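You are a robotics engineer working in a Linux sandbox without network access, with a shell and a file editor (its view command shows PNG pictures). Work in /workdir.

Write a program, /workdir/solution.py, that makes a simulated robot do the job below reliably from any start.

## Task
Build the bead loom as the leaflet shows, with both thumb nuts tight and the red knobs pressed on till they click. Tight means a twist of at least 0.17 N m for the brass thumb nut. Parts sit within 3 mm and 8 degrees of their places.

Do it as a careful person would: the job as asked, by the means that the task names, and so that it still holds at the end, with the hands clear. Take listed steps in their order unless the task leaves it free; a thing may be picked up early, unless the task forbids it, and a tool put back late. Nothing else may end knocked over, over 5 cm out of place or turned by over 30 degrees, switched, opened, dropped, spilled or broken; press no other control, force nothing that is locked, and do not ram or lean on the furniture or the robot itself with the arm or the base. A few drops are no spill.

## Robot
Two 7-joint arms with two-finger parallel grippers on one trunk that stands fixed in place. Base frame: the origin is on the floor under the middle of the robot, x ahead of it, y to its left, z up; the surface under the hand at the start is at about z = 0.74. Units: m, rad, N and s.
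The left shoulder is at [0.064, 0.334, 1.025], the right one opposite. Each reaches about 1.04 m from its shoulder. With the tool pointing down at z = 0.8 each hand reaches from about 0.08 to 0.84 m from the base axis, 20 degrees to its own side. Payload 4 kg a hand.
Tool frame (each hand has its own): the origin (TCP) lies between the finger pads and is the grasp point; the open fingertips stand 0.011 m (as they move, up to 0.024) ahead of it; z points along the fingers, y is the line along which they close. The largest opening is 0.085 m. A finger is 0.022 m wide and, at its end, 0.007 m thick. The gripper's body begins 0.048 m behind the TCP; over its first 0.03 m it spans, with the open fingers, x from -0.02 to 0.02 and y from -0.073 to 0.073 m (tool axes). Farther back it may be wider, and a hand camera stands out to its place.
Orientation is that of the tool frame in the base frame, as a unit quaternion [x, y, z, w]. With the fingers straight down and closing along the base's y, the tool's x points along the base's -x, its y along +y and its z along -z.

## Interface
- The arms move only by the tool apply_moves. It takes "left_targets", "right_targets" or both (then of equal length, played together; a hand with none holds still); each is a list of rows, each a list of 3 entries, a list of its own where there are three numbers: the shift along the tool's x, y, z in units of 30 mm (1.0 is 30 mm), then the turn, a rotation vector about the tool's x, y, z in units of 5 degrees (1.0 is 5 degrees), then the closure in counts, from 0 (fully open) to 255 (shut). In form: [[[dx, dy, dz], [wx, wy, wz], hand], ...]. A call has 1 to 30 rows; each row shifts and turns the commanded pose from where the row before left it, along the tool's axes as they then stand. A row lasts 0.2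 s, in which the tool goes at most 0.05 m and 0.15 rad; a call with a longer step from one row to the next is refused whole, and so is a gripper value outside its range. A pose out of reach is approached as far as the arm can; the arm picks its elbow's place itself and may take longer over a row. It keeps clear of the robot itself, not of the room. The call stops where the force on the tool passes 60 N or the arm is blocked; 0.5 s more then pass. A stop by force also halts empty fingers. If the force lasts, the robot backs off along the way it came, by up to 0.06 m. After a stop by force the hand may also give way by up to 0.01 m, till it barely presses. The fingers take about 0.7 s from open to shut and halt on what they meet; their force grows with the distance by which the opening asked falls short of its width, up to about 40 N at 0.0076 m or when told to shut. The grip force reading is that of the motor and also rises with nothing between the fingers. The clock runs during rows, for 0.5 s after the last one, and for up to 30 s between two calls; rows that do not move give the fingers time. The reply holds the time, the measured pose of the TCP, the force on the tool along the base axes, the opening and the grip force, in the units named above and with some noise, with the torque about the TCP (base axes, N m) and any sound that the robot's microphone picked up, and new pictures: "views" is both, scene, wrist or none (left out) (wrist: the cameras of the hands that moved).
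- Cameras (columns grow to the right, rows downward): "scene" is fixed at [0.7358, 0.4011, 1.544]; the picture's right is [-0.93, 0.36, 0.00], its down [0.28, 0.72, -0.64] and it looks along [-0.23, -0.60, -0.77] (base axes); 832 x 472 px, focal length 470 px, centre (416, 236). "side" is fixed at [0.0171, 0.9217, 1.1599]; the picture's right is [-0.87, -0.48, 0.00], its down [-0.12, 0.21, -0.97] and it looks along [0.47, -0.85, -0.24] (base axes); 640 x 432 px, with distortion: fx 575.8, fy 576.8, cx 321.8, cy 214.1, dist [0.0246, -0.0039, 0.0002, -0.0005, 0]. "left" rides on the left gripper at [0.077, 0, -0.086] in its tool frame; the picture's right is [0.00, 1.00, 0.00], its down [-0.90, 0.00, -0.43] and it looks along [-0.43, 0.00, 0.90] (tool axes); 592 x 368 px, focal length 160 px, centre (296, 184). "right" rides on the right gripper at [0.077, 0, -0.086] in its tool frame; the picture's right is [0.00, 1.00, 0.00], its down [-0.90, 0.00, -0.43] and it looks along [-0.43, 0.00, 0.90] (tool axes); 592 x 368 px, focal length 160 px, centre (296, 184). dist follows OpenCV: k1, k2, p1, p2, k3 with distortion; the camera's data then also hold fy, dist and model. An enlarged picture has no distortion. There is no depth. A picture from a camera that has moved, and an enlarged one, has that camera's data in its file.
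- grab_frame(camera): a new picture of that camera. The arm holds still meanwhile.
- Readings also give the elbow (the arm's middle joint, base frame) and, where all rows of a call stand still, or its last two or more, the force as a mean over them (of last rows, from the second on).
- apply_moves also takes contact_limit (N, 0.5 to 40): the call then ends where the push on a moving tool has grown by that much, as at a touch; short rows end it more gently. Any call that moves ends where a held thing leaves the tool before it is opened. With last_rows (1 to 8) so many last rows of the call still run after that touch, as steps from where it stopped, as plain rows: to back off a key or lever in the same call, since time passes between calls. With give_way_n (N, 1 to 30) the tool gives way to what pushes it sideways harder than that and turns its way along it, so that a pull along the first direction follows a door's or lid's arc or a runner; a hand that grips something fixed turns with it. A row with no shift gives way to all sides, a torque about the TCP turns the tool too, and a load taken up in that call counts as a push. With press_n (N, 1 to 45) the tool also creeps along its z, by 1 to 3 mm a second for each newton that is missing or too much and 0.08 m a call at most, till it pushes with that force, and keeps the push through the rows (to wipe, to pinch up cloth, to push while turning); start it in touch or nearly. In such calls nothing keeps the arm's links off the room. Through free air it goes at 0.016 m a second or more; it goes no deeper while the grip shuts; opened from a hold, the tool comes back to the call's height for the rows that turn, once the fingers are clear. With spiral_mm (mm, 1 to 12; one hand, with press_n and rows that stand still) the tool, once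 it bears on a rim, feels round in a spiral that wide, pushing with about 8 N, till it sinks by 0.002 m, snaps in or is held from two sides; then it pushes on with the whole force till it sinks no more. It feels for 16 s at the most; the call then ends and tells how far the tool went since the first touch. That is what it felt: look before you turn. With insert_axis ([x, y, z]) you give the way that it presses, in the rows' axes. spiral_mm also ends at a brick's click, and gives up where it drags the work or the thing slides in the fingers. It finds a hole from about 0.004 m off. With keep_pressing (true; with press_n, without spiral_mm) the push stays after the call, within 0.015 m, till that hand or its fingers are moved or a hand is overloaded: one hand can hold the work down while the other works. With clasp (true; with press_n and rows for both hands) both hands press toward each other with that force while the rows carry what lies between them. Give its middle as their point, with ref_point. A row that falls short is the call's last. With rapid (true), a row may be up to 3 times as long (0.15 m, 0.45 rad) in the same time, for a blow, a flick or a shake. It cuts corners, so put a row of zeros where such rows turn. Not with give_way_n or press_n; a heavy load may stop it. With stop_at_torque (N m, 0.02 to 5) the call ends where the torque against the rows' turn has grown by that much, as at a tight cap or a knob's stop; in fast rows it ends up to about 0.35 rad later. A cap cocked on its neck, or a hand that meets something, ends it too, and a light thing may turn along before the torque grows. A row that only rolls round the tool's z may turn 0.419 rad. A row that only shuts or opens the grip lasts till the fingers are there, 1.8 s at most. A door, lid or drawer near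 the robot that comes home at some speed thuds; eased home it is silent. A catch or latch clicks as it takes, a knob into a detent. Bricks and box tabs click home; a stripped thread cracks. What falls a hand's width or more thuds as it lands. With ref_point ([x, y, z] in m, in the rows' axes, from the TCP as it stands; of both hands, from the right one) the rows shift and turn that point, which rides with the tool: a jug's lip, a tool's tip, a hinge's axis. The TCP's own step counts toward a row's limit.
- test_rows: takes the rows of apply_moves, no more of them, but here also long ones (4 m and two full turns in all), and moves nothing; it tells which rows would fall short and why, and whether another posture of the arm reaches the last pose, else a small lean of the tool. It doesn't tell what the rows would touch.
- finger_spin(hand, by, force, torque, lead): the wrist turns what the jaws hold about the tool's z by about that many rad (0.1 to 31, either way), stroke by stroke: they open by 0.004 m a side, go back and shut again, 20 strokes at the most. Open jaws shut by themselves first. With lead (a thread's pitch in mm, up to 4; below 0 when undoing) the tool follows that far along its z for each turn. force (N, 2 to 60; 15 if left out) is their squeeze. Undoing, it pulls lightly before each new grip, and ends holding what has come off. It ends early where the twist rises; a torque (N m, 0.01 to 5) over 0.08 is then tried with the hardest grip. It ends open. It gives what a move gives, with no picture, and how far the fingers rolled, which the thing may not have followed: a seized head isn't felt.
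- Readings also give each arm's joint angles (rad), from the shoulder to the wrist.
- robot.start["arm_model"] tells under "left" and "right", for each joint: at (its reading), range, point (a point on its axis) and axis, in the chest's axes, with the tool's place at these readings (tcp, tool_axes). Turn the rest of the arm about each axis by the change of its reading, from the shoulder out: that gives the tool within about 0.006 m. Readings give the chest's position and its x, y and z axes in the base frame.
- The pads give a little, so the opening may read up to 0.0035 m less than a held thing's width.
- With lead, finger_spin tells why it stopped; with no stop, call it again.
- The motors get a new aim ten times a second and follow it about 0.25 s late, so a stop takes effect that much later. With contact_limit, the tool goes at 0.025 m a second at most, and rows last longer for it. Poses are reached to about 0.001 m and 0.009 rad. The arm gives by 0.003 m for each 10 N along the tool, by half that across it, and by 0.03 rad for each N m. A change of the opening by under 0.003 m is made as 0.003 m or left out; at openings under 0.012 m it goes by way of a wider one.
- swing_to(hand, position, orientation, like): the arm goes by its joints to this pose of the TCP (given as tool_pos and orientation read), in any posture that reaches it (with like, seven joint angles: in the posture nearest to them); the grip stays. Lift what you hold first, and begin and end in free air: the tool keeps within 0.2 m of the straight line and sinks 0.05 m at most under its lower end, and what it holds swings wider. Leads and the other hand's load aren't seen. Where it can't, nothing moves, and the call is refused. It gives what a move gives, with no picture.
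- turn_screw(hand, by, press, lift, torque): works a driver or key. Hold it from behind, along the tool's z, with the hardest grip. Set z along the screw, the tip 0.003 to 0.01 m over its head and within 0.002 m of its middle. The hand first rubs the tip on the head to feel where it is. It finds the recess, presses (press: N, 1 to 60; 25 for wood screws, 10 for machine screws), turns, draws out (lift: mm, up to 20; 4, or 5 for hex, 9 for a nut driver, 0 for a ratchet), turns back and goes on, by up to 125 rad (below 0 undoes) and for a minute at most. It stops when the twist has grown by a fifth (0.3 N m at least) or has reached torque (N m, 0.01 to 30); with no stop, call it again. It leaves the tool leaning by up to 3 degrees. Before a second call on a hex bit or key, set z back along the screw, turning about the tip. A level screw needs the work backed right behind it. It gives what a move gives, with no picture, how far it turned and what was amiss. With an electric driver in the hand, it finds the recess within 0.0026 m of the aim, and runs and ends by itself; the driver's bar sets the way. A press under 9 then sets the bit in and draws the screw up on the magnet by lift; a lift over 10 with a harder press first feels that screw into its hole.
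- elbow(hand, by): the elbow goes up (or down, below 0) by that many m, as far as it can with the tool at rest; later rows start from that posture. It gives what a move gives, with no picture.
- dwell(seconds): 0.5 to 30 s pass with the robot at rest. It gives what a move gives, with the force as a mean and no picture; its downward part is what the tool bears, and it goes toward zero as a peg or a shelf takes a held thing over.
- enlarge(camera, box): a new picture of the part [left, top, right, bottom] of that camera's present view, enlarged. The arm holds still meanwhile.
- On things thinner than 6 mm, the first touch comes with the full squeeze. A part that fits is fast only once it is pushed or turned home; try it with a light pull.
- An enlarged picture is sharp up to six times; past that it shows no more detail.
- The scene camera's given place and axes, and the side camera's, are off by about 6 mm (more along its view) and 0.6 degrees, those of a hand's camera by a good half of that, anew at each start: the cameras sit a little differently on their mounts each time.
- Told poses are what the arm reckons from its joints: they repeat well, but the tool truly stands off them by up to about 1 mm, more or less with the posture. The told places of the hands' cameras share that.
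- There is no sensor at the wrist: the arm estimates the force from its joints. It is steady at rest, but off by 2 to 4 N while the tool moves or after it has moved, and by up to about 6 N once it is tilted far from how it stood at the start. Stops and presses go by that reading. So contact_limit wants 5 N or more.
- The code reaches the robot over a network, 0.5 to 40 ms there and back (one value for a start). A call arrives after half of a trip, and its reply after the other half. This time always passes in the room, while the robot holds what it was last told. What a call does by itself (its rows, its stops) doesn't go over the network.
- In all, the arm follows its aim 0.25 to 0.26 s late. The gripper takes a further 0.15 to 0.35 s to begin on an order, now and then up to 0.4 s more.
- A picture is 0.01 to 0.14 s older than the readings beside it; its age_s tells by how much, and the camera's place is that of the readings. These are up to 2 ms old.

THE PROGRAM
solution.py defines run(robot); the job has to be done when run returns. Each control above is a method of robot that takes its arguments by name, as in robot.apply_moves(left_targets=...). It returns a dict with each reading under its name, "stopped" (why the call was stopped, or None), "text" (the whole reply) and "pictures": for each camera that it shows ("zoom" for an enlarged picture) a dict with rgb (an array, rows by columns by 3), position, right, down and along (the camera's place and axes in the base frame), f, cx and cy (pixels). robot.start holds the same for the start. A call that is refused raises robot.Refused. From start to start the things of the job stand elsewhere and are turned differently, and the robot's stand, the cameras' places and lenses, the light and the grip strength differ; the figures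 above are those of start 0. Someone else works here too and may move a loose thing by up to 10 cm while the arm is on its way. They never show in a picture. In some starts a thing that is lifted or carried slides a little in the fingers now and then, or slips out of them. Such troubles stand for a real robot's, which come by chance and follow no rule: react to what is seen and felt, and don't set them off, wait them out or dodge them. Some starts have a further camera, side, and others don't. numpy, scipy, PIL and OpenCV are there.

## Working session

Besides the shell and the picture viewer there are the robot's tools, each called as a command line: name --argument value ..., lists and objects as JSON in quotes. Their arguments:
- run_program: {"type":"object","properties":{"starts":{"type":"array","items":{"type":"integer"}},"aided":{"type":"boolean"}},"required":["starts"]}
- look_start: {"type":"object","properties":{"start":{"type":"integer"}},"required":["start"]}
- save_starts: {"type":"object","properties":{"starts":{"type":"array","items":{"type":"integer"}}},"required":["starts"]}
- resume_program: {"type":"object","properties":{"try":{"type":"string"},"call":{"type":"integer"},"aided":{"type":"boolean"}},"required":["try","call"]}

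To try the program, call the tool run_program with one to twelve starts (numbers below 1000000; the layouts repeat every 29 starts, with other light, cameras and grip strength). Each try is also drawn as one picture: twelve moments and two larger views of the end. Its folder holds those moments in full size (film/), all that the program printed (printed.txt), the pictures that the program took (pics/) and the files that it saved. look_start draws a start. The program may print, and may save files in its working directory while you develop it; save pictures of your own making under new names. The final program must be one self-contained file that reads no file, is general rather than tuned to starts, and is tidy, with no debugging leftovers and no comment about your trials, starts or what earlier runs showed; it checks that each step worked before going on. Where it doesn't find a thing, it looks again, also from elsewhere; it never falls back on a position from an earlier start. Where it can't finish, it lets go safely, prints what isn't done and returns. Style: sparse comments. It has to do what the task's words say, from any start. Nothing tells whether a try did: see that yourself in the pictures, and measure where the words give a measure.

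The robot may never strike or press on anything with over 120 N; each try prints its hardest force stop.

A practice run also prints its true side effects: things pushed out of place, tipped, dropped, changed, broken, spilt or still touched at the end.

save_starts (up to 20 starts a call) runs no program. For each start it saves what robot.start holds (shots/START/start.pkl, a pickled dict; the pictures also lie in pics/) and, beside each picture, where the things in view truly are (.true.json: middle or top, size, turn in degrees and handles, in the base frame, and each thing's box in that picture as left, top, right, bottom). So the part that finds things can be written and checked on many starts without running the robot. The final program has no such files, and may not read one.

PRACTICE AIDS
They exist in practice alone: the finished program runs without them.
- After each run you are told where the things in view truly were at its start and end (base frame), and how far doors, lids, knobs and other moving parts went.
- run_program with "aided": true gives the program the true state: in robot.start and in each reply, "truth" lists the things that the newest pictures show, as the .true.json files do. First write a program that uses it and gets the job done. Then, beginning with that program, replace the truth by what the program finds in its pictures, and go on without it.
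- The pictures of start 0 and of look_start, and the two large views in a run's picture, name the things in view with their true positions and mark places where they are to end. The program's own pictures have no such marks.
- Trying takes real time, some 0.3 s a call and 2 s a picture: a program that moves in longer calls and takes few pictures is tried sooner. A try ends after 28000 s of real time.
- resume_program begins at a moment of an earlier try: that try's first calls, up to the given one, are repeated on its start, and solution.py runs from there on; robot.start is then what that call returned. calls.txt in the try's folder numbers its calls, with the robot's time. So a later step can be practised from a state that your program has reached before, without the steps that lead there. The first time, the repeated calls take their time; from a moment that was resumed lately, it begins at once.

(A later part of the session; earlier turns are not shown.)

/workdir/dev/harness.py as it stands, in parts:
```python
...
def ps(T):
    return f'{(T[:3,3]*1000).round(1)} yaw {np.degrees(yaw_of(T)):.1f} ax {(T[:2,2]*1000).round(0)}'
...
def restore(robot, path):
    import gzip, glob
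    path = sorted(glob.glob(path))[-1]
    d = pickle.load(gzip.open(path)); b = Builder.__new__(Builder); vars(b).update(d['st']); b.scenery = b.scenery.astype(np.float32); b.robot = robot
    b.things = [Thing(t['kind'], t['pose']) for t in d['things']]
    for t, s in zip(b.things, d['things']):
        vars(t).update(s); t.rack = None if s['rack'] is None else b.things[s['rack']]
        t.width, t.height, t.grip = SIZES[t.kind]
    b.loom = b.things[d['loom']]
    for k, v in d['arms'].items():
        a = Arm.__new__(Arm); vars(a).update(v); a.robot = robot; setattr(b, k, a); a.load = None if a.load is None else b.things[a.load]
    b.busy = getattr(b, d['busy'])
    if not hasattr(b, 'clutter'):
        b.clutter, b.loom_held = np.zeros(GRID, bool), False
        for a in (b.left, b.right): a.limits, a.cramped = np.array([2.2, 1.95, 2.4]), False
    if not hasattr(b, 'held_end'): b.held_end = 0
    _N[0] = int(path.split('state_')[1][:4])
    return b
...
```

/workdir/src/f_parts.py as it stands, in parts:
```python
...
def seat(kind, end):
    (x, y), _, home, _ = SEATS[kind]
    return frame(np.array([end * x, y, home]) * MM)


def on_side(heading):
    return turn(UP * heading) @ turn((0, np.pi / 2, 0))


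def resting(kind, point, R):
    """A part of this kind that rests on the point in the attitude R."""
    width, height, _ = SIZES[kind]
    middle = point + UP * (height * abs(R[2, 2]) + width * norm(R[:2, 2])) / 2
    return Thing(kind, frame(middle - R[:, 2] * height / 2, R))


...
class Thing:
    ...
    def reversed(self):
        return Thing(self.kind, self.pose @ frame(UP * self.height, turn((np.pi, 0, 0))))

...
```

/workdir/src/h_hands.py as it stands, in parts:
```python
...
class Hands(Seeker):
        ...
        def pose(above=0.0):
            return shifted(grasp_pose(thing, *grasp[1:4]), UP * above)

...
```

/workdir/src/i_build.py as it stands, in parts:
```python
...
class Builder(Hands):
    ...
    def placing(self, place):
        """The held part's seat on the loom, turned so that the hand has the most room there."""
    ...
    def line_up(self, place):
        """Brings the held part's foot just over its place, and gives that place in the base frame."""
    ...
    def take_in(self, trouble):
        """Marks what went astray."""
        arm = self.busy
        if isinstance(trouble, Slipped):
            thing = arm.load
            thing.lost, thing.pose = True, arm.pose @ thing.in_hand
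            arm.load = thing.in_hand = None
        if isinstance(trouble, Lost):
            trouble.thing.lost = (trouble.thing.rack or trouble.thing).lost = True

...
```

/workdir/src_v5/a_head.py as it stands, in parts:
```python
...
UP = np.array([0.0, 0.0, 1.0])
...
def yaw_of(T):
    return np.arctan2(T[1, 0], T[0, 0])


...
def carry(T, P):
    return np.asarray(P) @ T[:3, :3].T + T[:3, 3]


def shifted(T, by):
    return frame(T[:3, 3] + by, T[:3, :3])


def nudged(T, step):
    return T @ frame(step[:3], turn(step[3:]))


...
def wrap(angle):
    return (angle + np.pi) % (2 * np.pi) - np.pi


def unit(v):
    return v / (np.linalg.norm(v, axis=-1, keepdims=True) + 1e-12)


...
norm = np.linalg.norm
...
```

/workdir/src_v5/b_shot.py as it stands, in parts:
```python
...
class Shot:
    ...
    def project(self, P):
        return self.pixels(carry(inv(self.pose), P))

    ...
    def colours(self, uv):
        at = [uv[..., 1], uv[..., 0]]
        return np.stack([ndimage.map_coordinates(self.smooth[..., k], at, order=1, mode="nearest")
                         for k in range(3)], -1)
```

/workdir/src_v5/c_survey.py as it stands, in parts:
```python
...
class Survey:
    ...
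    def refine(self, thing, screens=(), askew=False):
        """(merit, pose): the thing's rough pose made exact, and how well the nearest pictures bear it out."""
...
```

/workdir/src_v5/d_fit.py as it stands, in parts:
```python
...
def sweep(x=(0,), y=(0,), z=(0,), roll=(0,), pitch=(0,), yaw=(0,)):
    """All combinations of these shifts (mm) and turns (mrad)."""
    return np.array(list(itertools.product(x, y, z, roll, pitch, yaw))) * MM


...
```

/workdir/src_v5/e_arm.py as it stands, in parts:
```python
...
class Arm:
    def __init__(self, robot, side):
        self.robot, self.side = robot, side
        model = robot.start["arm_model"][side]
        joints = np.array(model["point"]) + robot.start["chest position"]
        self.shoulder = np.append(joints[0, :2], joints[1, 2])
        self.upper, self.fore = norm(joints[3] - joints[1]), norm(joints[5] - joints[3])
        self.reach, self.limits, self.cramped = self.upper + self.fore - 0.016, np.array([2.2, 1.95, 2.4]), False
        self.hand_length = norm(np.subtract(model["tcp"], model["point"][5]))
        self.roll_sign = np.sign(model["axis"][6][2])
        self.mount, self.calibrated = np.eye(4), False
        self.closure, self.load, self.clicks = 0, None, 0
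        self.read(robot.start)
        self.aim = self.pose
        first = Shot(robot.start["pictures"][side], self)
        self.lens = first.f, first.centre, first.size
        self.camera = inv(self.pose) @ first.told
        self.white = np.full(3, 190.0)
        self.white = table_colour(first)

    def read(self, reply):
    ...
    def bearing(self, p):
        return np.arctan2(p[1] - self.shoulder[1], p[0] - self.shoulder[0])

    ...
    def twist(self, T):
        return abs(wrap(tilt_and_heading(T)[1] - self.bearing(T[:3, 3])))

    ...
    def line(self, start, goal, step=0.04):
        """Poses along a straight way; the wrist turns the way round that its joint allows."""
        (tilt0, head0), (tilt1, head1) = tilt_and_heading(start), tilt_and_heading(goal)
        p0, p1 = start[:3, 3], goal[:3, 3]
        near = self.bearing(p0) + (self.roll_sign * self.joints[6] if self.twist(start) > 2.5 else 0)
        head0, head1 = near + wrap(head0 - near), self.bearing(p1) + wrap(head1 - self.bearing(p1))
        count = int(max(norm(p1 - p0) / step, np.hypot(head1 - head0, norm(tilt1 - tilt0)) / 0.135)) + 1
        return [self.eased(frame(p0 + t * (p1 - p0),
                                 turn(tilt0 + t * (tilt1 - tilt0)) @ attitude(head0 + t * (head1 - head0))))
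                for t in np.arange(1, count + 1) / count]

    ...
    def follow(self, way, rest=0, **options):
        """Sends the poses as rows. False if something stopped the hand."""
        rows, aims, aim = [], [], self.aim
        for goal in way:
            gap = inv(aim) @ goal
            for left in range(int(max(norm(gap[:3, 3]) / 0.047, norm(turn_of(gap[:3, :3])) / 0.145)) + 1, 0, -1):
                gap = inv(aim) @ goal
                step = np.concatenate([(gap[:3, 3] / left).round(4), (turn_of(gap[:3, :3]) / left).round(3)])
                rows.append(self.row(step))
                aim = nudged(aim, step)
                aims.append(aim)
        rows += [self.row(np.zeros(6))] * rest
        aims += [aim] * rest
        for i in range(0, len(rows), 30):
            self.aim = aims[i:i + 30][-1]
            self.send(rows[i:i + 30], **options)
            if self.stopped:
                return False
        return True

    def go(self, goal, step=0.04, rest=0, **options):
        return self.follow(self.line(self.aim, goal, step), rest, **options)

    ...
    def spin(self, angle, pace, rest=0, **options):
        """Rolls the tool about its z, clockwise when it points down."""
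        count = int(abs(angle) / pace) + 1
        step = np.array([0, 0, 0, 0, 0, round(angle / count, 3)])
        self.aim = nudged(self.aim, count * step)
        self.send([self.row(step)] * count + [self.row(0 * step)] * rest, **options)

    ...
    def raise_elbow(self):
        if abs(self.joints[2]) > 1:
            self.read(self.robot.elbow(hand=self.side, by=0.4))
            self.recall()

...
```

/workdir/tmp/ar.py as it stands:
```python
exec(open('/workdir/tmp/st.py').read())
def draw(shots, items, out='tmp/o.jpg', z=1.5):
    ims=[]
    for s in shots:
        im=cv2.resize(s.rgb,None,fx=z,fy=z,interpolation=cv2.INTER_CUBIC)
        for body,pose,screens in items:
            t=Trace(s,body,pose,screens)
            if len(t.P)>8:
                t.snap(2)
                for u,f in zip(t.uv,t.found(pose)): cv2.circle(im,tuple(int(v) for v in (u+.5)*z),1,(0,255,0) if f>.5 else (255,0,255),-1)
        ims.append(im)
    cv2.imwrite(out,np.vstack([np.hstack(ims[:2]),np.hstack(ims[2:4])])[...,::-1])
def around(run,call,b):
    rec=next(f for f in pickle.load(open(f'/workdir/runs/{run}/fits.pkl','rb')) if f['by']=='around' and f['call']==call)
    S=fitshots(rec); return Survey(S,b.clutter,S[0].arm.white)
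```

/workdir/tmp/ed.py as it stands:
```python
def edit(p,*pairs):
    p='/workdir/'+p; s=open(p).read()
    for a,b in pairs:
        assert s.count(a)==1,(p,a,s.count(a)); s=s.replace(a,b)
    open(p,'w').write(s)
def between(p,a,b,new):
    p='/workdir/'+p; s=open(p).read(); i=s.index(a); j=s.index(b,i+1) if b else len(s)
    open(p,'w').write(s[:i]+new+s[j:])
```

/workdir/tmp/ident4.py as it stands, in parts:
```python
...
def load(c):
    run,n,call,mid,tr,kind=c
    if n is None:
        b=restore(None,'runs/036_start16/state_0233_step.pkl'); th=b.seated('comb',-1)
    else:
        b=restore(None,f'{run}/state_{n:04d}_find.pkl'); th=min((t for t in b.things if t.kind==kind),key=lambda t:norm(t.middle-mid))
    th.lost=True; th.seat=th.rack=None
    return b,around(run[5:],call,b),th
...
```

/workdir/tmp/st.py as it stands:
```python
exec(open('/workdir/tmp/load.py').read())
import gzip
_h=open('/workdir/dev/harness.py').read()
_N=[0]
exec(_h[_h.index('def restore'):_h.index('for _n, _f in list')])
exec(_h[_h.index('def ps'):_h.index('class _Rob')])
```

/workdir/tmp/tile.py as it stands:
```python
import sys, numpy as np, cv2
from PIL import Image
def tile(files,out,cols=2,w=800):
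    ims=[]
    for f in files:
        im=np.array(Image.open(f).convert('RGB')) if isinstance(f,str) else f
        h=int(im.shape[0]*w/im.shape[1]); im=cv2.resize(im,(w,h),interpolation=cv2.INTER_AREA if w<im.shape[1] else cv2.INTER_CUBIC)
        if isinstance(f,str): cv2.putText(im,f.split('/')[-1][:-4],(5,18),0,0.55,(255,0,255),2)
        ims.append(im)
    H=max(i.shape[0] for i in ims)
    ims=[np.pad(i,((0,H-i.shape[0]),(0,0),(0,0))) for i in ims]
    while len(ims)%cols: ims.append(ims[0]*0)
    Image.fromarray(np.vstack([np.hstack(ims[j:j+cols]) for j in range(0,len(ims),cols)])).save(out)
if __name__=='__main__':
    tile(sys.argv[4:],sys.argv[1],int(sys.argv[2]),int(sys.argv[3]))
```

```bash
cd /workdir && cat > tmp/q.py <<'E'
exec(open('tmp/st.py').read())
for f in ['0511_fetch','0513_take_in']:
    b=restore(None,f'runs/040_start0/state_{f}.pkl'); a=b.right; print(np.degrees(yaw_of(a.pose)),np.degrees(a.bearing(a.at)),a.roll_sign,np.degrees(yaw_of(b.loom.pose)),ps(a.load.in_hand),ps(a.load.pose))
b=restore(None,f'runs/040_start0/state_0511_fetch.pkl'); a=b.right
def fol(way,rest=0,**k):
    for T in way: print(T[:3,3],round(np.degrees(yaw_of(T))),round(a.twist(T),2))
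    raise SystemExit
a.follow=fol
b.line_up(b.placing(seat('plain',0)))
E
python3 tmp/q.py; sed -n '511,514p' runs/040_start0/calls.txt
```

```text
-14.008532344115135 10.73276561757287 1.0 -21.659314337359294 [-0.6  0.  21. ] yaw 179.9 ax [ 4. -0.] [ 417.2 -261.9  740. ] yaw 166.1 ax [-0.  0.]
-92.75480362127493 8.180021910448735 1.0 -21.659314337359294 [-0.6  0.  21. ] yaw 179.9 ax [ 4. -0.] [ 417.2 -261.9  740. ] yaw 166.1 ax [-0.  0.]
[ 0.418 -0.262  0.816] -14 0.43
[ 0.418 -0.262  0.846] -14 0.43
[ 0.418 -0.262  0.876] -14 0.43
[ 0.418 -0.262  0.906] -14 0.43
[ 0.417 -0.262  0.906] -6 0.3
[ 0.417 -0.263  0.907] 1 0.17
[ 0.416 -0.264  0.907] 9 0.03
[ 0.415 -0.265  0.908] 16 0.1
[ 0.414 -0.266  0.908] 24 0.23
[ 0.413 -0.267  0.909] 31 0.36
[ 0.412 -0.268  0.909] 38 0.5
[ 0.411 -0.269  0.909] 46 0.63
[ 0.411 -0.27   0.91 ] 53 0.76
[ 0.41 -0.27  0.91] 61 0.89
[ 0.409 -0.271  0.911] 68 1.03
[ 0.408 -0.272  0.911] 76 1.16
[ 0.407 -0.273  0.912] 83 1.29
[ 0.406 -0.274  0.912] 91 1.43
[ 0.405 -0.275  0.913] 98 1.56
[ 0.405 -0.276  0.913] 106 1.69
[ 0.404 -0.277  0.913] 113 1.82
[ 0.403 -0.278  0.914] 121 1.96
[ 0.402 -0.278  0.914] 128 2.09
[ 0.401 -0.279  0.915] 136 2.22
[ 0.4   -0.28   0.915] 143 2.35
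[ 0.399 -0.281  0.916] 151 2.49
[ 0.399 -0.282  0.916] 158 2.62
[ 0.399 -0.282  0.916] 166 2.75
[ 0.399 -0.282  0.916] 174 2.89
[ 0.399 -0.282  0.916] -179 3.02
[ 0.399 -0.282  0.916] -171 3.13
[ 0.399 -0.282  0.916] -164 2.99
[ 0.399 -0.282  0.916] -156 2.86
[ 0.399 -0.282  0.916] -148 2.73
[ 0.399 -0.282  0.916] -141 2.59
[ 0.399 -0.282  0.916] -133 2.46
[ 0.399 -0.282  0.916] -125 2.33
[ 0.399 -0.282  0.916] -118 2.19
[ 0.399 -0.282  0.916] -110 2.06
[ 0.399 -0.282  0.916] -102 1.93
[ 0.399 -0.282  0.916] -95 1.79
[ 0.399 -0.282  0.916] -87 1.66
[ 0.399 -0.282  0.916] -79 1.52
[ 0.399 -0.282  0.916] -72 1.39
[ 0.399 -0.282  0.916] -64 1.26
[ 0.399 -0.282  0.916] -56 1.12
[ 0.399 -0.282  0.916] -49 0.99
[ 0.399 -0.282  0.916] -41 0.86
[ 0.399 -0.282  0.916] -33 0.72
[ 0.399 -0.282  0.916] -26 0.59
[ 0.399 -0.282  0.916] -18 0.45
[ 0.399 -0.282  0.916] -10 0.32
[ 0.399 -0.282  0.916] -3 0.19
[ 0.399 -0.282  0.916] 5 0.05
[ 0.399 -0.282  0.916] 13 0.08
[ 0.399 -0.282  0.916] 20 0.21
[ 0.399 -0.282  0.916] 28 0.35
[ 0.399 -0.282  0.916] 36 0.48
[ 0.399 -0.282  0.916] 43 0.61
[ 0.399 -0.282  0.916] 51 0.75
[ 0.399 -0.282  0.916] 59 0.88
[ 0.399 -0.282  0.916] 66 1.02
[ 0.399 -0.282  0.916] 74 1.15
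[ 0.399 -0.282  0.916] 82 1.28
[ 0.399 -0.282  0.916] 89 1.42
[ 0.399 -0.282  0.916] 97 1.55
[ 0.399 -0.282  0.916] 105 1.68
[ 0.399 -0.282  0.916] 112 1.82
[ 0.399 -0.282  0.916] 120 1.95
[ 0.399 -0.282  0.916] 128 2.09
[ 0.399 -0.282  0.916] 135 2.22
[ 0.399 -0.282  0.916] 143 2.35
[ 0.399 -0.282  0.916] 151 2.49
[ 0.399 -0.282  0.916] 158 2.62
511 990.9 s apply_moves
512 998.2 s apply_moves
513 1001.2 s apply_moves
514 1002.0 s apply_moves
```

```bash
cd /workdir && cat > tmp/e1.py <<'E'
exec(open('/workdir/tmp/ed.py').read())
edit('src/e_arm.py',
("""        near = self.bearing(p0) + (self.roll_sign * self.joints[6] if self.twist(start) > 2.5 else 0)
""","""        wound = start is self.aim and max(self.twist(start), abs(self.joints[6])) > 2.5
        near = self.bearing(p0) + wound * self.roll_sign * self.joints[6]
"""),
("""        self.aim = self.pose
        first =""","""        self.aim, self.trail = self.pose, [self.pose]
        first ="""),
("""        aims += [aim] * rest
""","""        aims += [aim] * rest
        self.trail = [self.aim] + aims
"""),
("""    def go(self,""","""    def back_off(self):
        \"\"\"Goes back a stretch along the last way.\"\"\"
        reached = np.argmin([norm(aim - self.pose) for aim in self.trail])
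        self.follow(self.trail[reached::-1][:12], 1)

    def go(self,"""),
("""        self.aim = nudged(self.aim, count * step)
""","""        self.trail = [nudged(self.aim, i * step) for i in range(count + 1)]
        self.aim = self.trail[-1]
"""))
edit('src/i_build.py',
("""        arm = self.busy
        if not arm.load and arm.closure == 255 and arm.width > 0.005:
""","""        arm = self.busy
        if arm.cramped:
            arm.back_off()
            arm.raise_elbow()
        if not arm.load and arm.closure == 255 and arm.width > 0.005:
"""))
edit('dev/harness.py',("    if not hasattr(b, 'held_end')","    for a in (b.left, b.right): a.trail = vars(a).get('trail', [a.pose])\n    if not hasattr(b, 'held_end')"))
E
python3 tmp/e1.py; python3 tmp/q.py | tail -3; cat > tmp/q.py <<'E'
exec(open('tmp/st.py').read())
for i in range(29):
    st=pickle.load(open(f'shots/{i}/start.pkl','rb')); o=[]
    class R: start=st
    for s in ('left','right'):
        a=Arm(R,s); o.append('%s tw %.2f j3 %.2f j7 %.2f n%d'%(s,wrap(yaw_of(a.pose)-a.bearing(a.at)),a.joints[2],a.joints[6],len(a.line(a.aim,shifted(a.aim,UP*.01)))))
    print(i,*o)
E
python3 tmp/q.py
```

```text
[ 0.399 -0.281  0.916] 151 2.49
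[ 0.399 -0.282  0.916] 158 2.62
[ 0.399 -0.282  0.916] 158 2.62
0 left tw -2.32 j3 -0.07 j7 2.30 n1 right tw -2.76 j3 0.89 j7 -2.47 n1
1 left tw -2.34 j3 0.14 j7 2.40 n1 right tw -2.89 j3 1.03 j7 -2.59 n1
2 left tw -2.69 j3 -0.51 j7 2.47 n1 right tw -2.94 j3 1.00 j7 -2.53 n1
3 left tw 2.88 j3 0.99 j7 -2.46 n1 right tw -2.70 j3 0.80 j7 -2.37 n1
4 left tw 2.82 j3 0.66 j7 -2.59 n1 right tw -2.78 j3 0.80 j7 -2.46 n1
5 left tw 2.88 j3 0.80 j7 -2.56 n1 right tw -2.56 j3 0.46 j7 -2.40 n1
6 left tw 2.83 j3 0.86 j7 -2.53 n1 right tw -2.59 j3 0.61 j7 -2.37 n1
7 left tw -2.27 j3 0.09 j7 2.30 n1 right tw -2.60 j3 0.53 j7 -2.40 n1
8 left tw 2.88 j3 0.60 j7 -2.66 n1 right tw -2.62 j3 0.71 j7 -2.46 n1
9 left tw -2.45 j3 0.07 j7 2.47 n1 right tw -2.72 j3 0.76 j7 -2.45 n1
10 left tw -2.30 j3 0.05 j7 2.32 n1 right tw -2.76 j3 0.87 j7 -2.50 n1
11 left tw 2.72 j3 0.72 j7 -2.42 n1 right tw -2.83 j3 0.91 j7 -2.52 n1
12 left tw -2.29 j3 0.06 j7 2.31 n1 right tw -2.70 j3 0.75 j7 -2.52 n1
13 left tw -2.33 j3 0.05 j7 2.35 n1 right tw -2.61 j3 0.63 j7 -2.36 n1
14 left tw 2.85 j3 0.65 j7 -2.60 n1 right tw -2.80 j3 0.91 j7 -2.57 n1
15 left tw 2.77 j3 0.83 j7 -2.45 n1 right tw -2.71 j3 0.81 j7 -2.42 n1
16 left tw -2.28 j3 0.07 j7 2.30 n1 right tw -2.62 j3 0.54 j7 -2.41 n1
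17 left tw 2.75 j3 0.81 j7 -2.44 n1 right tw -2.90 j3 1.17 j7 -2.49 n1
18 left tw -2.61 j3 -0.29 j7 2.51 n1 right tw -2.72 j3 0.67 j7 -2.45 n1
19 left tw -2.27 j3 0.07 j7 2.29 n1 right tw -2.94 j3 1.17 j7 -2.53 n1
20 left tw -2.30 j3 -0.12 j7 2.26 n1 right tw -2.81 j3 0.85 j7 -2.51 n1
21 left tw -2.32 j3 0.03 j7 2.34 n1 right tw -2.94 j3 0.93 j7 -2.60 n1
22 left tw 2.72 j3 0.65 j7 -2.44 n1 right tw -2.78 j3 0.90 j7 -2.52 n1
23 left tw -2.54 j3 -0.35 j7 2.40 n1 right tw -3.05 j3 1.11 j7 -2.63 n1
24 left tw -2.30 j3 -0.38 j7 2.16 n1 right tw -2.73 j3 0.91 j7 -2.42 n1
25 left tw -2.33 j3 0.29 j7 2.43 n1 right tw -2.53 j3 0.43 j7 -2.44 n1
26 left tw -2.37 j3 -0.08 j7 2.34 n1 right tw -2.85 j3 0.87 j7 -2.62 n1
27 left tw -2.53 j3 -0.35 j7 2.38 n1 right tw -2.98 j3 1.00 j7 -2.63 n1
28 left tw -2.68 j3 -0.50 j7 2.47 n1 right tw -3.14 j3 1.35 j7 2.40 n47
```

```bash
cd /workdir && cat > tmp/e1.py <<'E'
exec(open('/workdir/tmp/ed.py').read())
between('src/e_arm.py','        wound = start is','        count = int(max(norm(p1','''        wound = self.roll_sign * self.joints[6] if start is self.aim and self.twist(start) > 2.5 else 0
        twist0, twist1 = wound + wrap(head0 - self.bearing(p0) - wound), wrap(head1 - self.bearing(p1))
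        if abs(wrap(twist1 - twist0)) < 0.3:
            twist1 = twist0 + wrap(twist1 - twist0)
        head0, head1 = self.bearing(p0) + twist0, self.bearing(p1) + twist1
''')
E
python3 tmp/e1.py; python3 tmp/q.py | tail -1; python3 tmp/brief.py 039_start16 039_start13 | cut -c1-2500; awk -F'[][]' '$2>=660 && $2<=720' runs/039_start16/log.txt | grep -v "fit \|  -> (" | cut -c1-200 | head -50
```

```text
28 left tw -2.68 j3 -0.50 j7 2.47 n1 right tw -3.14 j3 1.35 j7 2.40 n1
039_start16     | 156 comb 1: slid(0.0,11.6,0)  | 188 roller -1: ! Slipped roller  | 217 roller -1: ! Slipped roller    | 305 plain 0: loom(0.9,2.0,0.0) ! Slipped plain side   | 376 nut -1: ! Slipped thumb nut  | 408 nut -1: held ! Lost plain side  | 499 nut -1: held tw.23 tw.36  | 670 nut 1: ! Lost thumb nut  | 693 nut 1: ! Lost thumb nut  | 713 nut 1: ! Lost thumb nut  | 733 nut 1: ! Slipped thumb nut  | 761 nut 1: held tw.15 tw.28    | 1029 knob -1: ! Slipped knob  | 1065 knob -1: snap  | 1105 knob 1: ferry ferry ferry snap
039_start13     | 153 comb 1: slid(0.1,12.3,0)  | 189 roller -1: slid(-0.1,15.9,0)   | 254 plain 0: ! Slipped plain side   | 329 nut -1: held tw.16 tw.12 tw.1 tw.24 tw.27 tw.23  | 549 nut 1: held tw.11 tw.3    | 796 knob -1: ! Slipped knob  | 833 knob -1: snap  | 840 knob 1: ! Slipped knob  | 872 knob 1: ferry ferry spiral[-1.4,0.2,-1.1] slid(-1.8,7.2,42) ! Trouble knob does not go home  | 973 knob 1: ! Lost plain side  | 1003 knob 1: spiral[-1.8,-1.1,0.0] spiral[0.2,0.2,-0.3] ! Trouble knob does not go home  | 1022 knob 1: spiral[1.2,-1.2,-0.3] spiral[0.9,-0.1,-0.7] ! Lost knob  | 1068 knob 1: snap
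[661]    -> 0.36
[663]   measure_nut nut[470. -93. 849.]
[663]    measure_loom -0.038
[666]    -> -0.0003873
[666]   release_loom
[666]    park right
[670] step nut 1
[670]  put_on nut 1
[670]   fetch nut
[670]    pick right nut[715. 179. 746.] (4.637,0.6981,0.375,0,0.014,0.015)
[670]     park left
[675]     inspect nut[715. 179. 746.] 10
[676]      !!! Lost the thumb nut is not where it was
[676] take_in the thumb nut is not where it 
[676] get_clear nut
[677] find nut[715. 179. 746.] 0
[677]  look_around .. 0.17
[685]   truth parts[603, 61, 758]t0 ratchet[757, 123, 744]t0 thumb[714, 179, 745]t0
[685]  identify  nut[715. 179. 746.]
[685]   leads  nut[715. 179. 746.]
[685]   look_around .. 0.11
[693]    truth ratchet[757, 123, 744]t0 thumb[714, 179, 745]t0
[693]   right_way_round  nut[715. 179. 745.][ 0.  0. -1.] 
[693]    -> nut[715. 179. 745.]
[693]   -> True
[693] step nut 1
[693]  put_on nut 1
[693]   fetch nut
[693]    pick right nut[715. 179. 745.] (4.637,0.6981,0.375,0,0.014,0.015)
[695]     inspect nut[715. 179. 745.] 10
[696]      !!! Lost the thumb nut is not where it was
[696] take_in the thumb nut is not where it 
[696] get_clear None
[697] find nut[715. 179. 745.] 0.03
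[697]  look_around .. 0.17
[705]   truth ratchet[757, 123, 744]t0 thumb[714, 179, 745]t0
[705]  identify  nut[715. 179. 745.]
[705]   leads  nut[715. 179. 745.]
[705]   look_around .. 0.11
[713]    truth ratchet[757, 123, 744]t0 thumb[714, 179, 745]t0
[713]   right_way_round  nut[715. 179. 745.][ 0.  0. -1.] 
[713]    -> nut[715. 179. 745.]
[713]   -> True
[713] step nut 1
[713]  put_on nut 1
[713]   fetch nut
[713]    pick right nut[715. 179. 745.] (4.637,0.6981,0.375,0,0.014,0.015)
[715]     inspect nut[715. 179. 745.] 10
[716]      !!! Lost the thumb nut is not where it was
[716] take_in the thumb nut is not where it 
```

```bash
cd /workdir && grep -E "^\[(676|696|716)\] +fit" runs/039_start16/log.txt | cut -c1-160; awk -F'[][]' '$2>=733 && $2<=742' runs/039_start16/log.txt | grep -E "pick|fit nut" | tail -3| cut -c1-160;  awk -F'[][]' '$2>=455 && $2<=476' runs/039_start16/log.txt | cut -c1-170 | tail -22;  python3 tmp/tile.py tmp/o.jpg 2 600 runs/039_start16/dbg_*_nut_c{676,716}.jpg runs/039_start16/dbg_*_plain_c475.jpg runs/039_start13/dbg_*_knob_c97[0-3].jpg; awk -F'[][]' '$2>=955 && $2<=1003' runs/039_start13/log.txt | grep -v " -> (\|fit plain" | cut -c1-210 | head -30
```

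```text
[676]      fit nut #479 share 0.44 n 75 [715.2 178.9 740.1] yaw 0.6 ax [-0.  0.] d [ 0.29  0.48 -0.03] [-0. -0. 10.]
[696]      fit nut #584 share 0.44 n 75 [715.2 178.7 739.8] yaw 0.0 ax [-0. -0.] d [ 0.45  0.11 -0.02] [ 0. -0.  1.]
[716]      fit nut #689 share 0.44 n 75 [715.3 178.7 739.4] yaw 0.3 ax [-0. -0.] d [ 0.4   0.18 -0.03] [ 0. -0.  6.]
[733]    pick right nut[715. 179. 745.] (4.637,0.6981,0.375,0,0.014,0.015)
[736]      fit nut #809 share 0.47 n 75 [715.1 179.  739.7] yaw 0.9 ax [-0. -0.] d [ 0.24  0.52 -0.03] [-0.  0. 16.]
[739]      fit nut #810 share 0.74 n 77 [714.6 178.5 739.6] yaw 0.9 ax [ 0. -0.] d [-0.26 -0.29 -0.02] [ 0.  0. -0.]
[455]   run_down nut[472. -93. 855.] 4.7
[462]   measure_nut nut[472. -93. 855.]
[462]    measure_loom -0.038
[464]     fit plain #449 share 0.58 n 233 [ 471.9 -132.7  832.1] yaw -108.4 ax [ 0. -0.] d [ 0.19  0.31 -0.06] [-0.  0.  1.]
[465]    fit nut #450 share 0.80 n 85 [472.4 -93.7 848.6] yaw 6.6 ax [-0. -0.] d [-0.23  0.12  0.35] [-0. -0. -0.]
[465]    -> 0.00445
[466]   run_down nut[472. -94. 854.] 4.7
[473]   measure_nut nut[472. -94. 854.]
[473]    measure_loom -0.038
[475]     fit plain #451 share 0.37 n 248 [ 471.1 -132.5  832. ] yaw -107.8 ax [-0. -0.] d [ 0.16  0.27 -0.1 ] [-0.  0.  1.]
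[475]     !!! Lost the plain side is not where it was
[475] take_in the plain side is not where it
[475] get_clear None
[476]  release_loom
[476]   park right
[955]    measure_held
[956]     fit knob #583 share 0.80 n 54 [ 519.4 -251.2  890.8] yaw -50.8 ax [-4.  1.] d [-0.04 -0.   -0.03] [ 0. -0. -0.]
[956]     fit knob #584 share 0.83 n 54 [ 519.5 -251.2  890.8] yaw -50.8 ax [-4.  1.] d [-0.07  0.19  0.34] [ 0. -0. -0.]
[956]     in_hand [-0.  -0.3 26.6] yaw 98.3 ax [ 1. -0.] w 0.0256
[956]    settle [ 519.5 -252.3  896.8] yaw 47.3 ax [0. 1.] ..
[957]     miss [[-0.04, -0.22, 1.1]] rot [ 1.  4. -4.] F [1.4 1.2 0.8]
[957]    -> [ 519.3 -252.1  855.2] yaw -51.0 ax [0. 0.]
[957]   slide_home [ 519.3 -252.1  855.2] yaw -51.0 ax [0. 0.]
[960]      > apply_moves {'press_n': 10, 'spiral_mm': 3} ['the right tool went since the first touch: [-0.0014, 0.0002, -0.0011]'] t 1538.8 [0.5202, -0.2509, 0.8928] F [3.3, -0.8, 7.7] T [0.15, 0.1, -0.13] w 0.
[965]    measure_held
[966]     fit knob #585 share 0.52 n 53 [ 518.6 -251.4  847. ] yaw -50.9 ax [-9. -3.] d [-0.08 -0.01 -0.28] [ 0. -0. -0.]
[966]     fit knob #586 share 0.62 n 50 [ 520.1 -249.4  852.4] yaw -50.9 ax [-9. -3.] d [ 0.28 -0.08 -0.24] [-0.  0. -0.]
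[966]     fit knob #587 share 0.73 n 55 [ 517.4 -252.6  845.4] yaw -50.9 ax [20. 28.] d [ 0.5  -0.08 -0.3 ] [18.  3. -0.]
[966]     in_hand [-1.8  0.2 33.8] yaw 98.3 ax [43. -0.] w 0.025
[966]    -> False
[967]   !!! Trouble the knob does not go home
[967] take_in the knob does not go home
[967] get_clear None
[968]  set_down right [449.6 160.4 740.4] yaw -48.3 ax [-0. -0.]
[970]   let_go right
[973] step knob 1
[973]  put_on knob 1
[973]   fetch knob
[973]    pick right knob[450. 160. 750.] (2.229,0.8727,0,0,0.014,0.025)
[975]     inspect knob[450. 160. 750.] 10
[976]      fit knob #588 share 0.69 n 88 [441.5 151.3 740.4] yaw -48.3 ax [-0. -0.] d [ 0.25 -2.09 -0.01] [ 0. -0. -0.]
[978]     inspect knob[442. 151. 750.] 3 0.35
[979]      fit knob #589 share 0.66 n 94 [441.3 151.  740.5] yaw -48.1 ax [-0. -0.] d [ 0.27 -0.19  0.11] [0. 0. 4.]
[980]     settle [441.3 151.  768.1] yaw 50.0 ax [0. 0.] .. 0.0006
[981]      miss [[0.58, 0.16, -0.02]] rot [-4. -2. -3.] F [ 0.4 -0.3 -0.6]Traceback (most recent call last):
  File "/workdir/tmp/tile.py", line 15, in <module>
    tile(sys.argv[4:],sys.argv[1],int(sys.argv[2]),int(sys.argv[3]))
    ~~~~^^^^^^^^^^^^^^^^^^^^^^^^^^^^^^^^^^^^^^^^^^^^^^^^^^^^^^^^^^^^
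  File "/workdir/tmp/tile.py", line 6, in tile
    im=np.array(Image.open(f).convert('RGB')) if isinstance(f,str) else f
                ~~~~~~~~~~^^^
    fp = builtins.open(filename, "rb")
FileNotFoundError: [Errno 2] No such file or directory: 'runs/039_start13/dbg_*_knob_c97[0-3].jpg'
```

View /workdir/tmp/o.jpg

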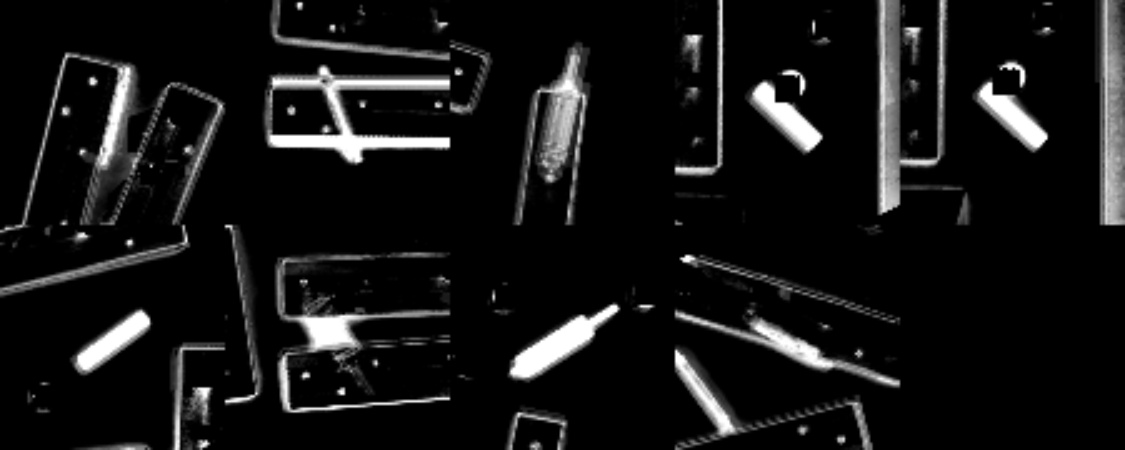

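```bash
cd /workdir && python3 tmp/tile.py tmp/o.jpg 3 480 runs/039_start16/dbg_*_nut_c676.jpg runs/039_start16/dbg_*_nut_c739.jpg runs/039_start13/dbg_584_knob_c956.jpg runs/039_start13/dbg_587_knob_c966.jpg runs/039_start13/dbg_582_*.jpg runs/039_start13/dbg_589_*.jpg;  python3 tmp/tile.py tmp/o2.jpg 2 600 runs/039_start16/dbg_451_plain_c475.jpg runs/039_start13/dbg_581_*; grep -E "fit (plain|x)|Lost|look_around|truth" runs/039_start13/log.txt | awk -F'[][]' '$2>=940 && $2<=1070' | cut -c1-200 | uniq | grep -v look_around | awk 'NR<8 || /truth|fit x|!!/'
```

```text
[951]     fit plain #581 share 0.72 n 149 [ 434.3 -183.2  832.1] yaw -36.0 ax [-0. -0.] d [-0.39 -0.2  -0.1 ] [ 0. -0. -0.]
[954]     fit x #582 share 0.65 n 85 [ 519.3 -252.1  740.2] yaw -36.0 ax [0. 0.] d [-0.07  0.21  0.  ] [-0. -0. -0.]
[986]     fit plain #592 share 0.35 n 151 [ 433.4 -186.1  832.2] yaw -38.5 ax [ 0. -0.] d [ 0.11 -0.05 -0.01] [ 0.  0. -4.]
[986]     !!! Lost the plain side is not where it was
[995]   truth comb[383, -131, 792]t0 comb[497, -225, 792]t0 loom[432, -189, 801]t0 loom[432, -189, 838]t180 ratchet[345, -124, 848]t0 ratchet[512, -262, 848]t0 roller[344, -123, 804]t0 roller[344, -12
[995]     fit plain #594 share 0.91 n 1195 [ 431.4 -189.2  831.8] yaw -39.4 ax [-0.  0.] d [ 0.26  0.35 -0.47] [-0. -0. -4.]
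[995]     fit plain #595 share 0.41 n 1678 [ 394.7 -159.1  831.7] yaw -39.4 ax [ 0. -0.] d [-0.75  0.3  -0.57] [0. 0. 0.]
[1003]    truth comb[383, -131, 792]t0 comb[497, -225, 792]t0 loom[432, -189, 801]t0 loom[432, -189, 838]t180 ratchet[345, -124, 848]t0 ratchet[512, -262, 848]t0 roller[344, -123, 804]t0 roller[344, -
[1009]     fit x #603 share 0.61 n 85 [ 511.3 -262.9  740.2] yaw -39.3 ax [0. 0.] d [0.03 0.17 0.  ] [-0. -0. -0.]
[1028]     fit x #611 share 0.65 n 85 [ 519.5 -263.1  740.2] yaw -38.1 ax [0. 0.] d [-0.03 -0.03 -0.  ] [-0.  0. -0.]
[1051]   !!! Lost the knob is not where it was
[1060]   truth comb[511, -233, 792]t0 loom[445, -198, 801]t0 loom[445, -198, 838]t180 parts[641, -368, 758]t0 ratchet[527, -269, 848]t0 roller[512, -230, 854]t0 roller[527, -269, 804]t0 spacer[408, -1
[1068]    truth comb[511, -233, 792]t0 loom[445, -198, 801]t0 loom[445, -198, 838]t180 ratchet[527, -269, 848]t0 roller[512, -230, 854]t0 roller[527, -269, 804]t0 spacer[467, -230, 792]t0 thumb[467, -
```

View /workdir/tmp/o.jpg

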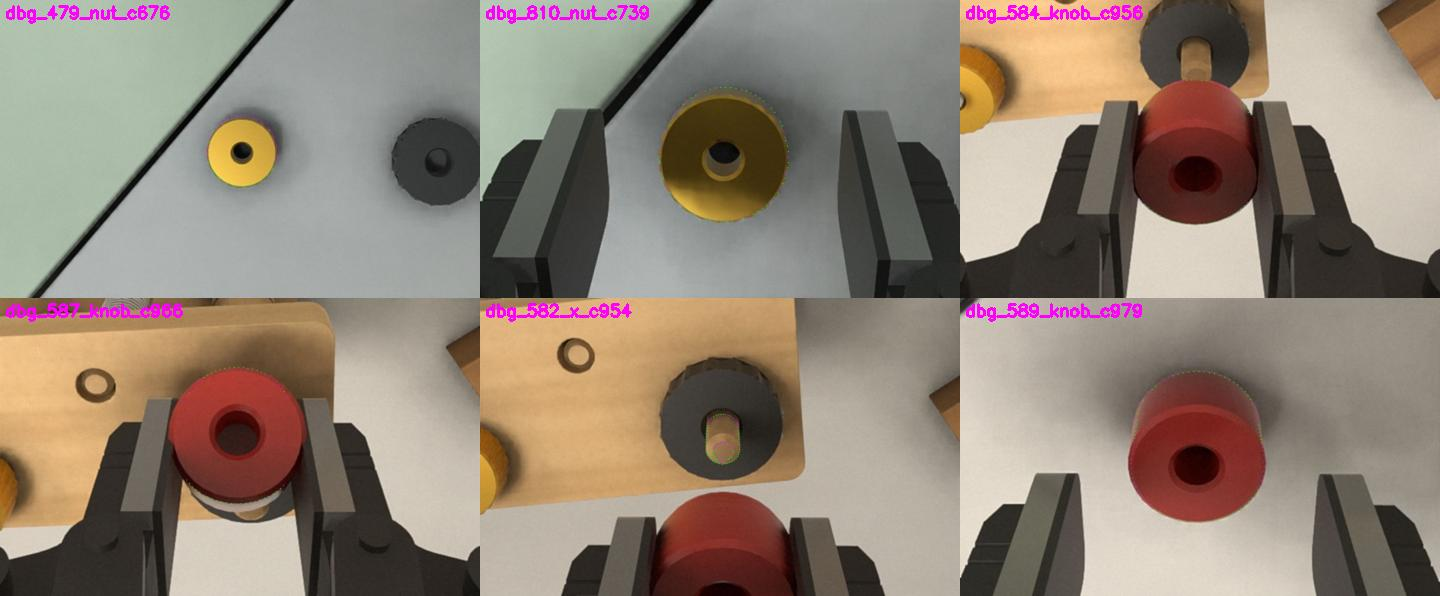

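View /workdir/tmp/o2.jpg

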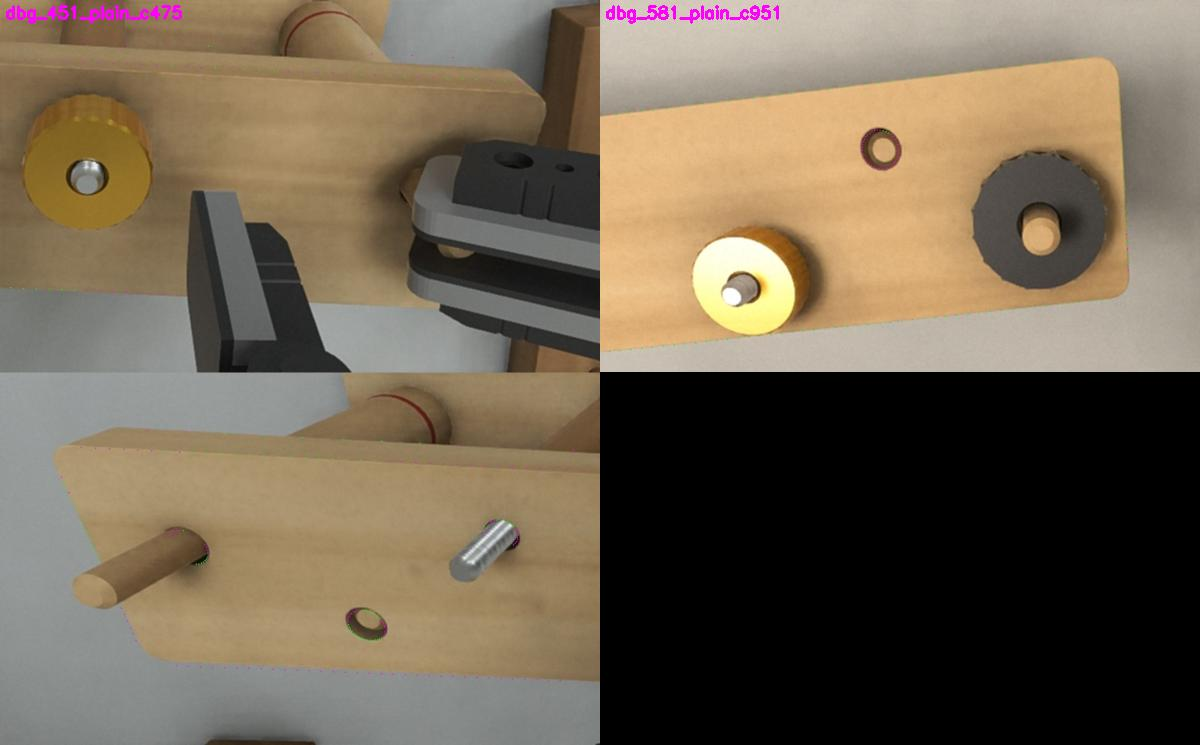

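```bash
cd /workdir && awk -F'[][]' '$2>=840 && $2<=950' runs/039_start13/log.txt | grep -A1 -E "truth|right_way|ferry|pick |set_down|!!!" | grep -vE "^--|identify|fit |inspect" | sed -E 's/truth.*(roller\[[0-9]+, -?[0-9]+, 75[0-9]\]t[0-9]+).*/truth \1/' | cut -c1-170; ls runs/039_start13 | grep -E "around_c(8[4-9]|9[0-4])"
```

```text
[840]    pick right knob[653. 150. 750.] (3.479,0.6981,0.25,0,0.014,0.025)
[855]    !!! Slipped the knob slipped out of the fingers
[855] take_in the knob slipped out of the fi
[864]   truth roller[562, 271, 753]t90
[872]    truth roller[562, 271, 753]t90
[872]   right_way_round  knob[560. 271. 754.][-0.86  0.51  0.  ] 
[872]    ferry knob[560. 271. 754.][-0.86  0.51  0.  ] 
[872]     find knob[560. 271. 754.][-0.86  0.51  0.  ]
[880]       truth roller[562, 271, 753]t90
[888]        truth roller[562, 271, 753]t90
[888]       right_way_round  knob[560. 271. 754.][-0.86  0.51 -0.  ] 
[888]     pick left knob[560. 271. 754.][-0.86  0.51 -0.  ] (2.255,5.745,-1.11e-16,0,0.014,0.025)
[888]      park right
[898]     set_down left [459.2 156.  753.2] yaw 66.4 ax [-917.  400.]
[900]      let_go left
[913]       truth roller[451, 158, 753]t90
[922]        truth roller[451, 158, 753]t90
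[922]       right_way_round  knob[449. 159. 754.][-0.92  0.4   0.  ] 
[922]    ferry knob[449. 159. 754.][-0.92  0.4   0.  ]  -1.571
[922]     pick right knob[449. 159. 754.][-0.92  0.4   0.  ] (6.744,5.87,0.85,0,0.014,0.025)
[933]     set_down right [450.  160.  740.2] yaw -48.3 ax [-0.  0.]
[935]      let_go right
[938]    pick right knob[450. 160. 750.] (2.229,0.8727,0,0,0.014,0.025)
dbg_315_around_c864.jpg
dbg_415_around_c872.jpg
dbg_434_around_c880.jpg
dbg_518_around_c888.jpg
dbg_537_around_c913.jpg
dbg_557_around_c922.jpg
```

```bash
cd /workdir && cat > tmp/q.py <<'E'
exec(open('tmp/ar.py').read())
b=restore(None,'runs/039_start13/state_0855_take_in.pkl'); ims=[]
for call,mid,ax in ((872,(.560,.271),(-.86,.51)),(922,(.449,.159),(-.92,.4))):
    sv=around('039_start13',call,b); f=resting('knob',np.append(mid,b.level),on_side(np.arctan2(ax[1],ax[0]))); f.pose=sv.refine(f)[1]
    ways=[f,Thing('knob',sv.refine(f.reversed())[1])]; print([(w.middle,w.pose[:3,2]) for w in ways])
    for s in sv.shots:
        c=s.project(f.middle).astype(int); im=cv2.resize(cv2.getRectSubPix(s.rgb,(90,90),tuple(map(float,c))),None,fx=4,fy=4)
        for w,col in zip(ways,((0,255,0),(0,0,255))):
            uv=s.project(carry(w.pose, sweep((-6, 0, 6), (-6, 0, 6))[:, :3])); red=s.colours(uv)[:,0]
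            print(call,round(unit(w.pose[:3,3]-s.eye)@w.pose[:3,2],2),round(red[4]/np.median(red),2))
            for u in uv: cv2.circle(im,tuple(((u-c+45)*4).astype(int).tolist()),2,col,-1)
        ims.append(im)
cv2.imwrite('tmp/o.jpg',np.vstack([np.hstack(ims[:4]),np.hstack(ims[4:])])[...,::-1])
E
python3 tmp/q.py
```

```text
[(array([0.56 , 0.271, 0.754]), array([-0.859,  0.513, -0.   ])), (array([0.562, 0.27 , 0.754]), array([ 0.859, -0.513,  0.   ]))]
872 -0.37 1.0
872 0.33 0.84
872 -0.21 1.04
872 0.16 0.88
872 0.14 1.0
872 -0.19 1.15
872 0.21 0.94
872 -0.26 1.14
[(array([0.449, 0.159, 0.754]), array([-0.917,  0.398, -0.   ])), (array([0.451, 0.158, 0.754]), array([ 0.917, -0.398,  0.   ]))]
922 -0.37 1.02
922 0.33 0.89
922 -0.16 1.04
922 0.11 0.98
922 0.2 1.0
922 -0.24 1.18
922 0.21 0.97
922 -0.26 1.13
```

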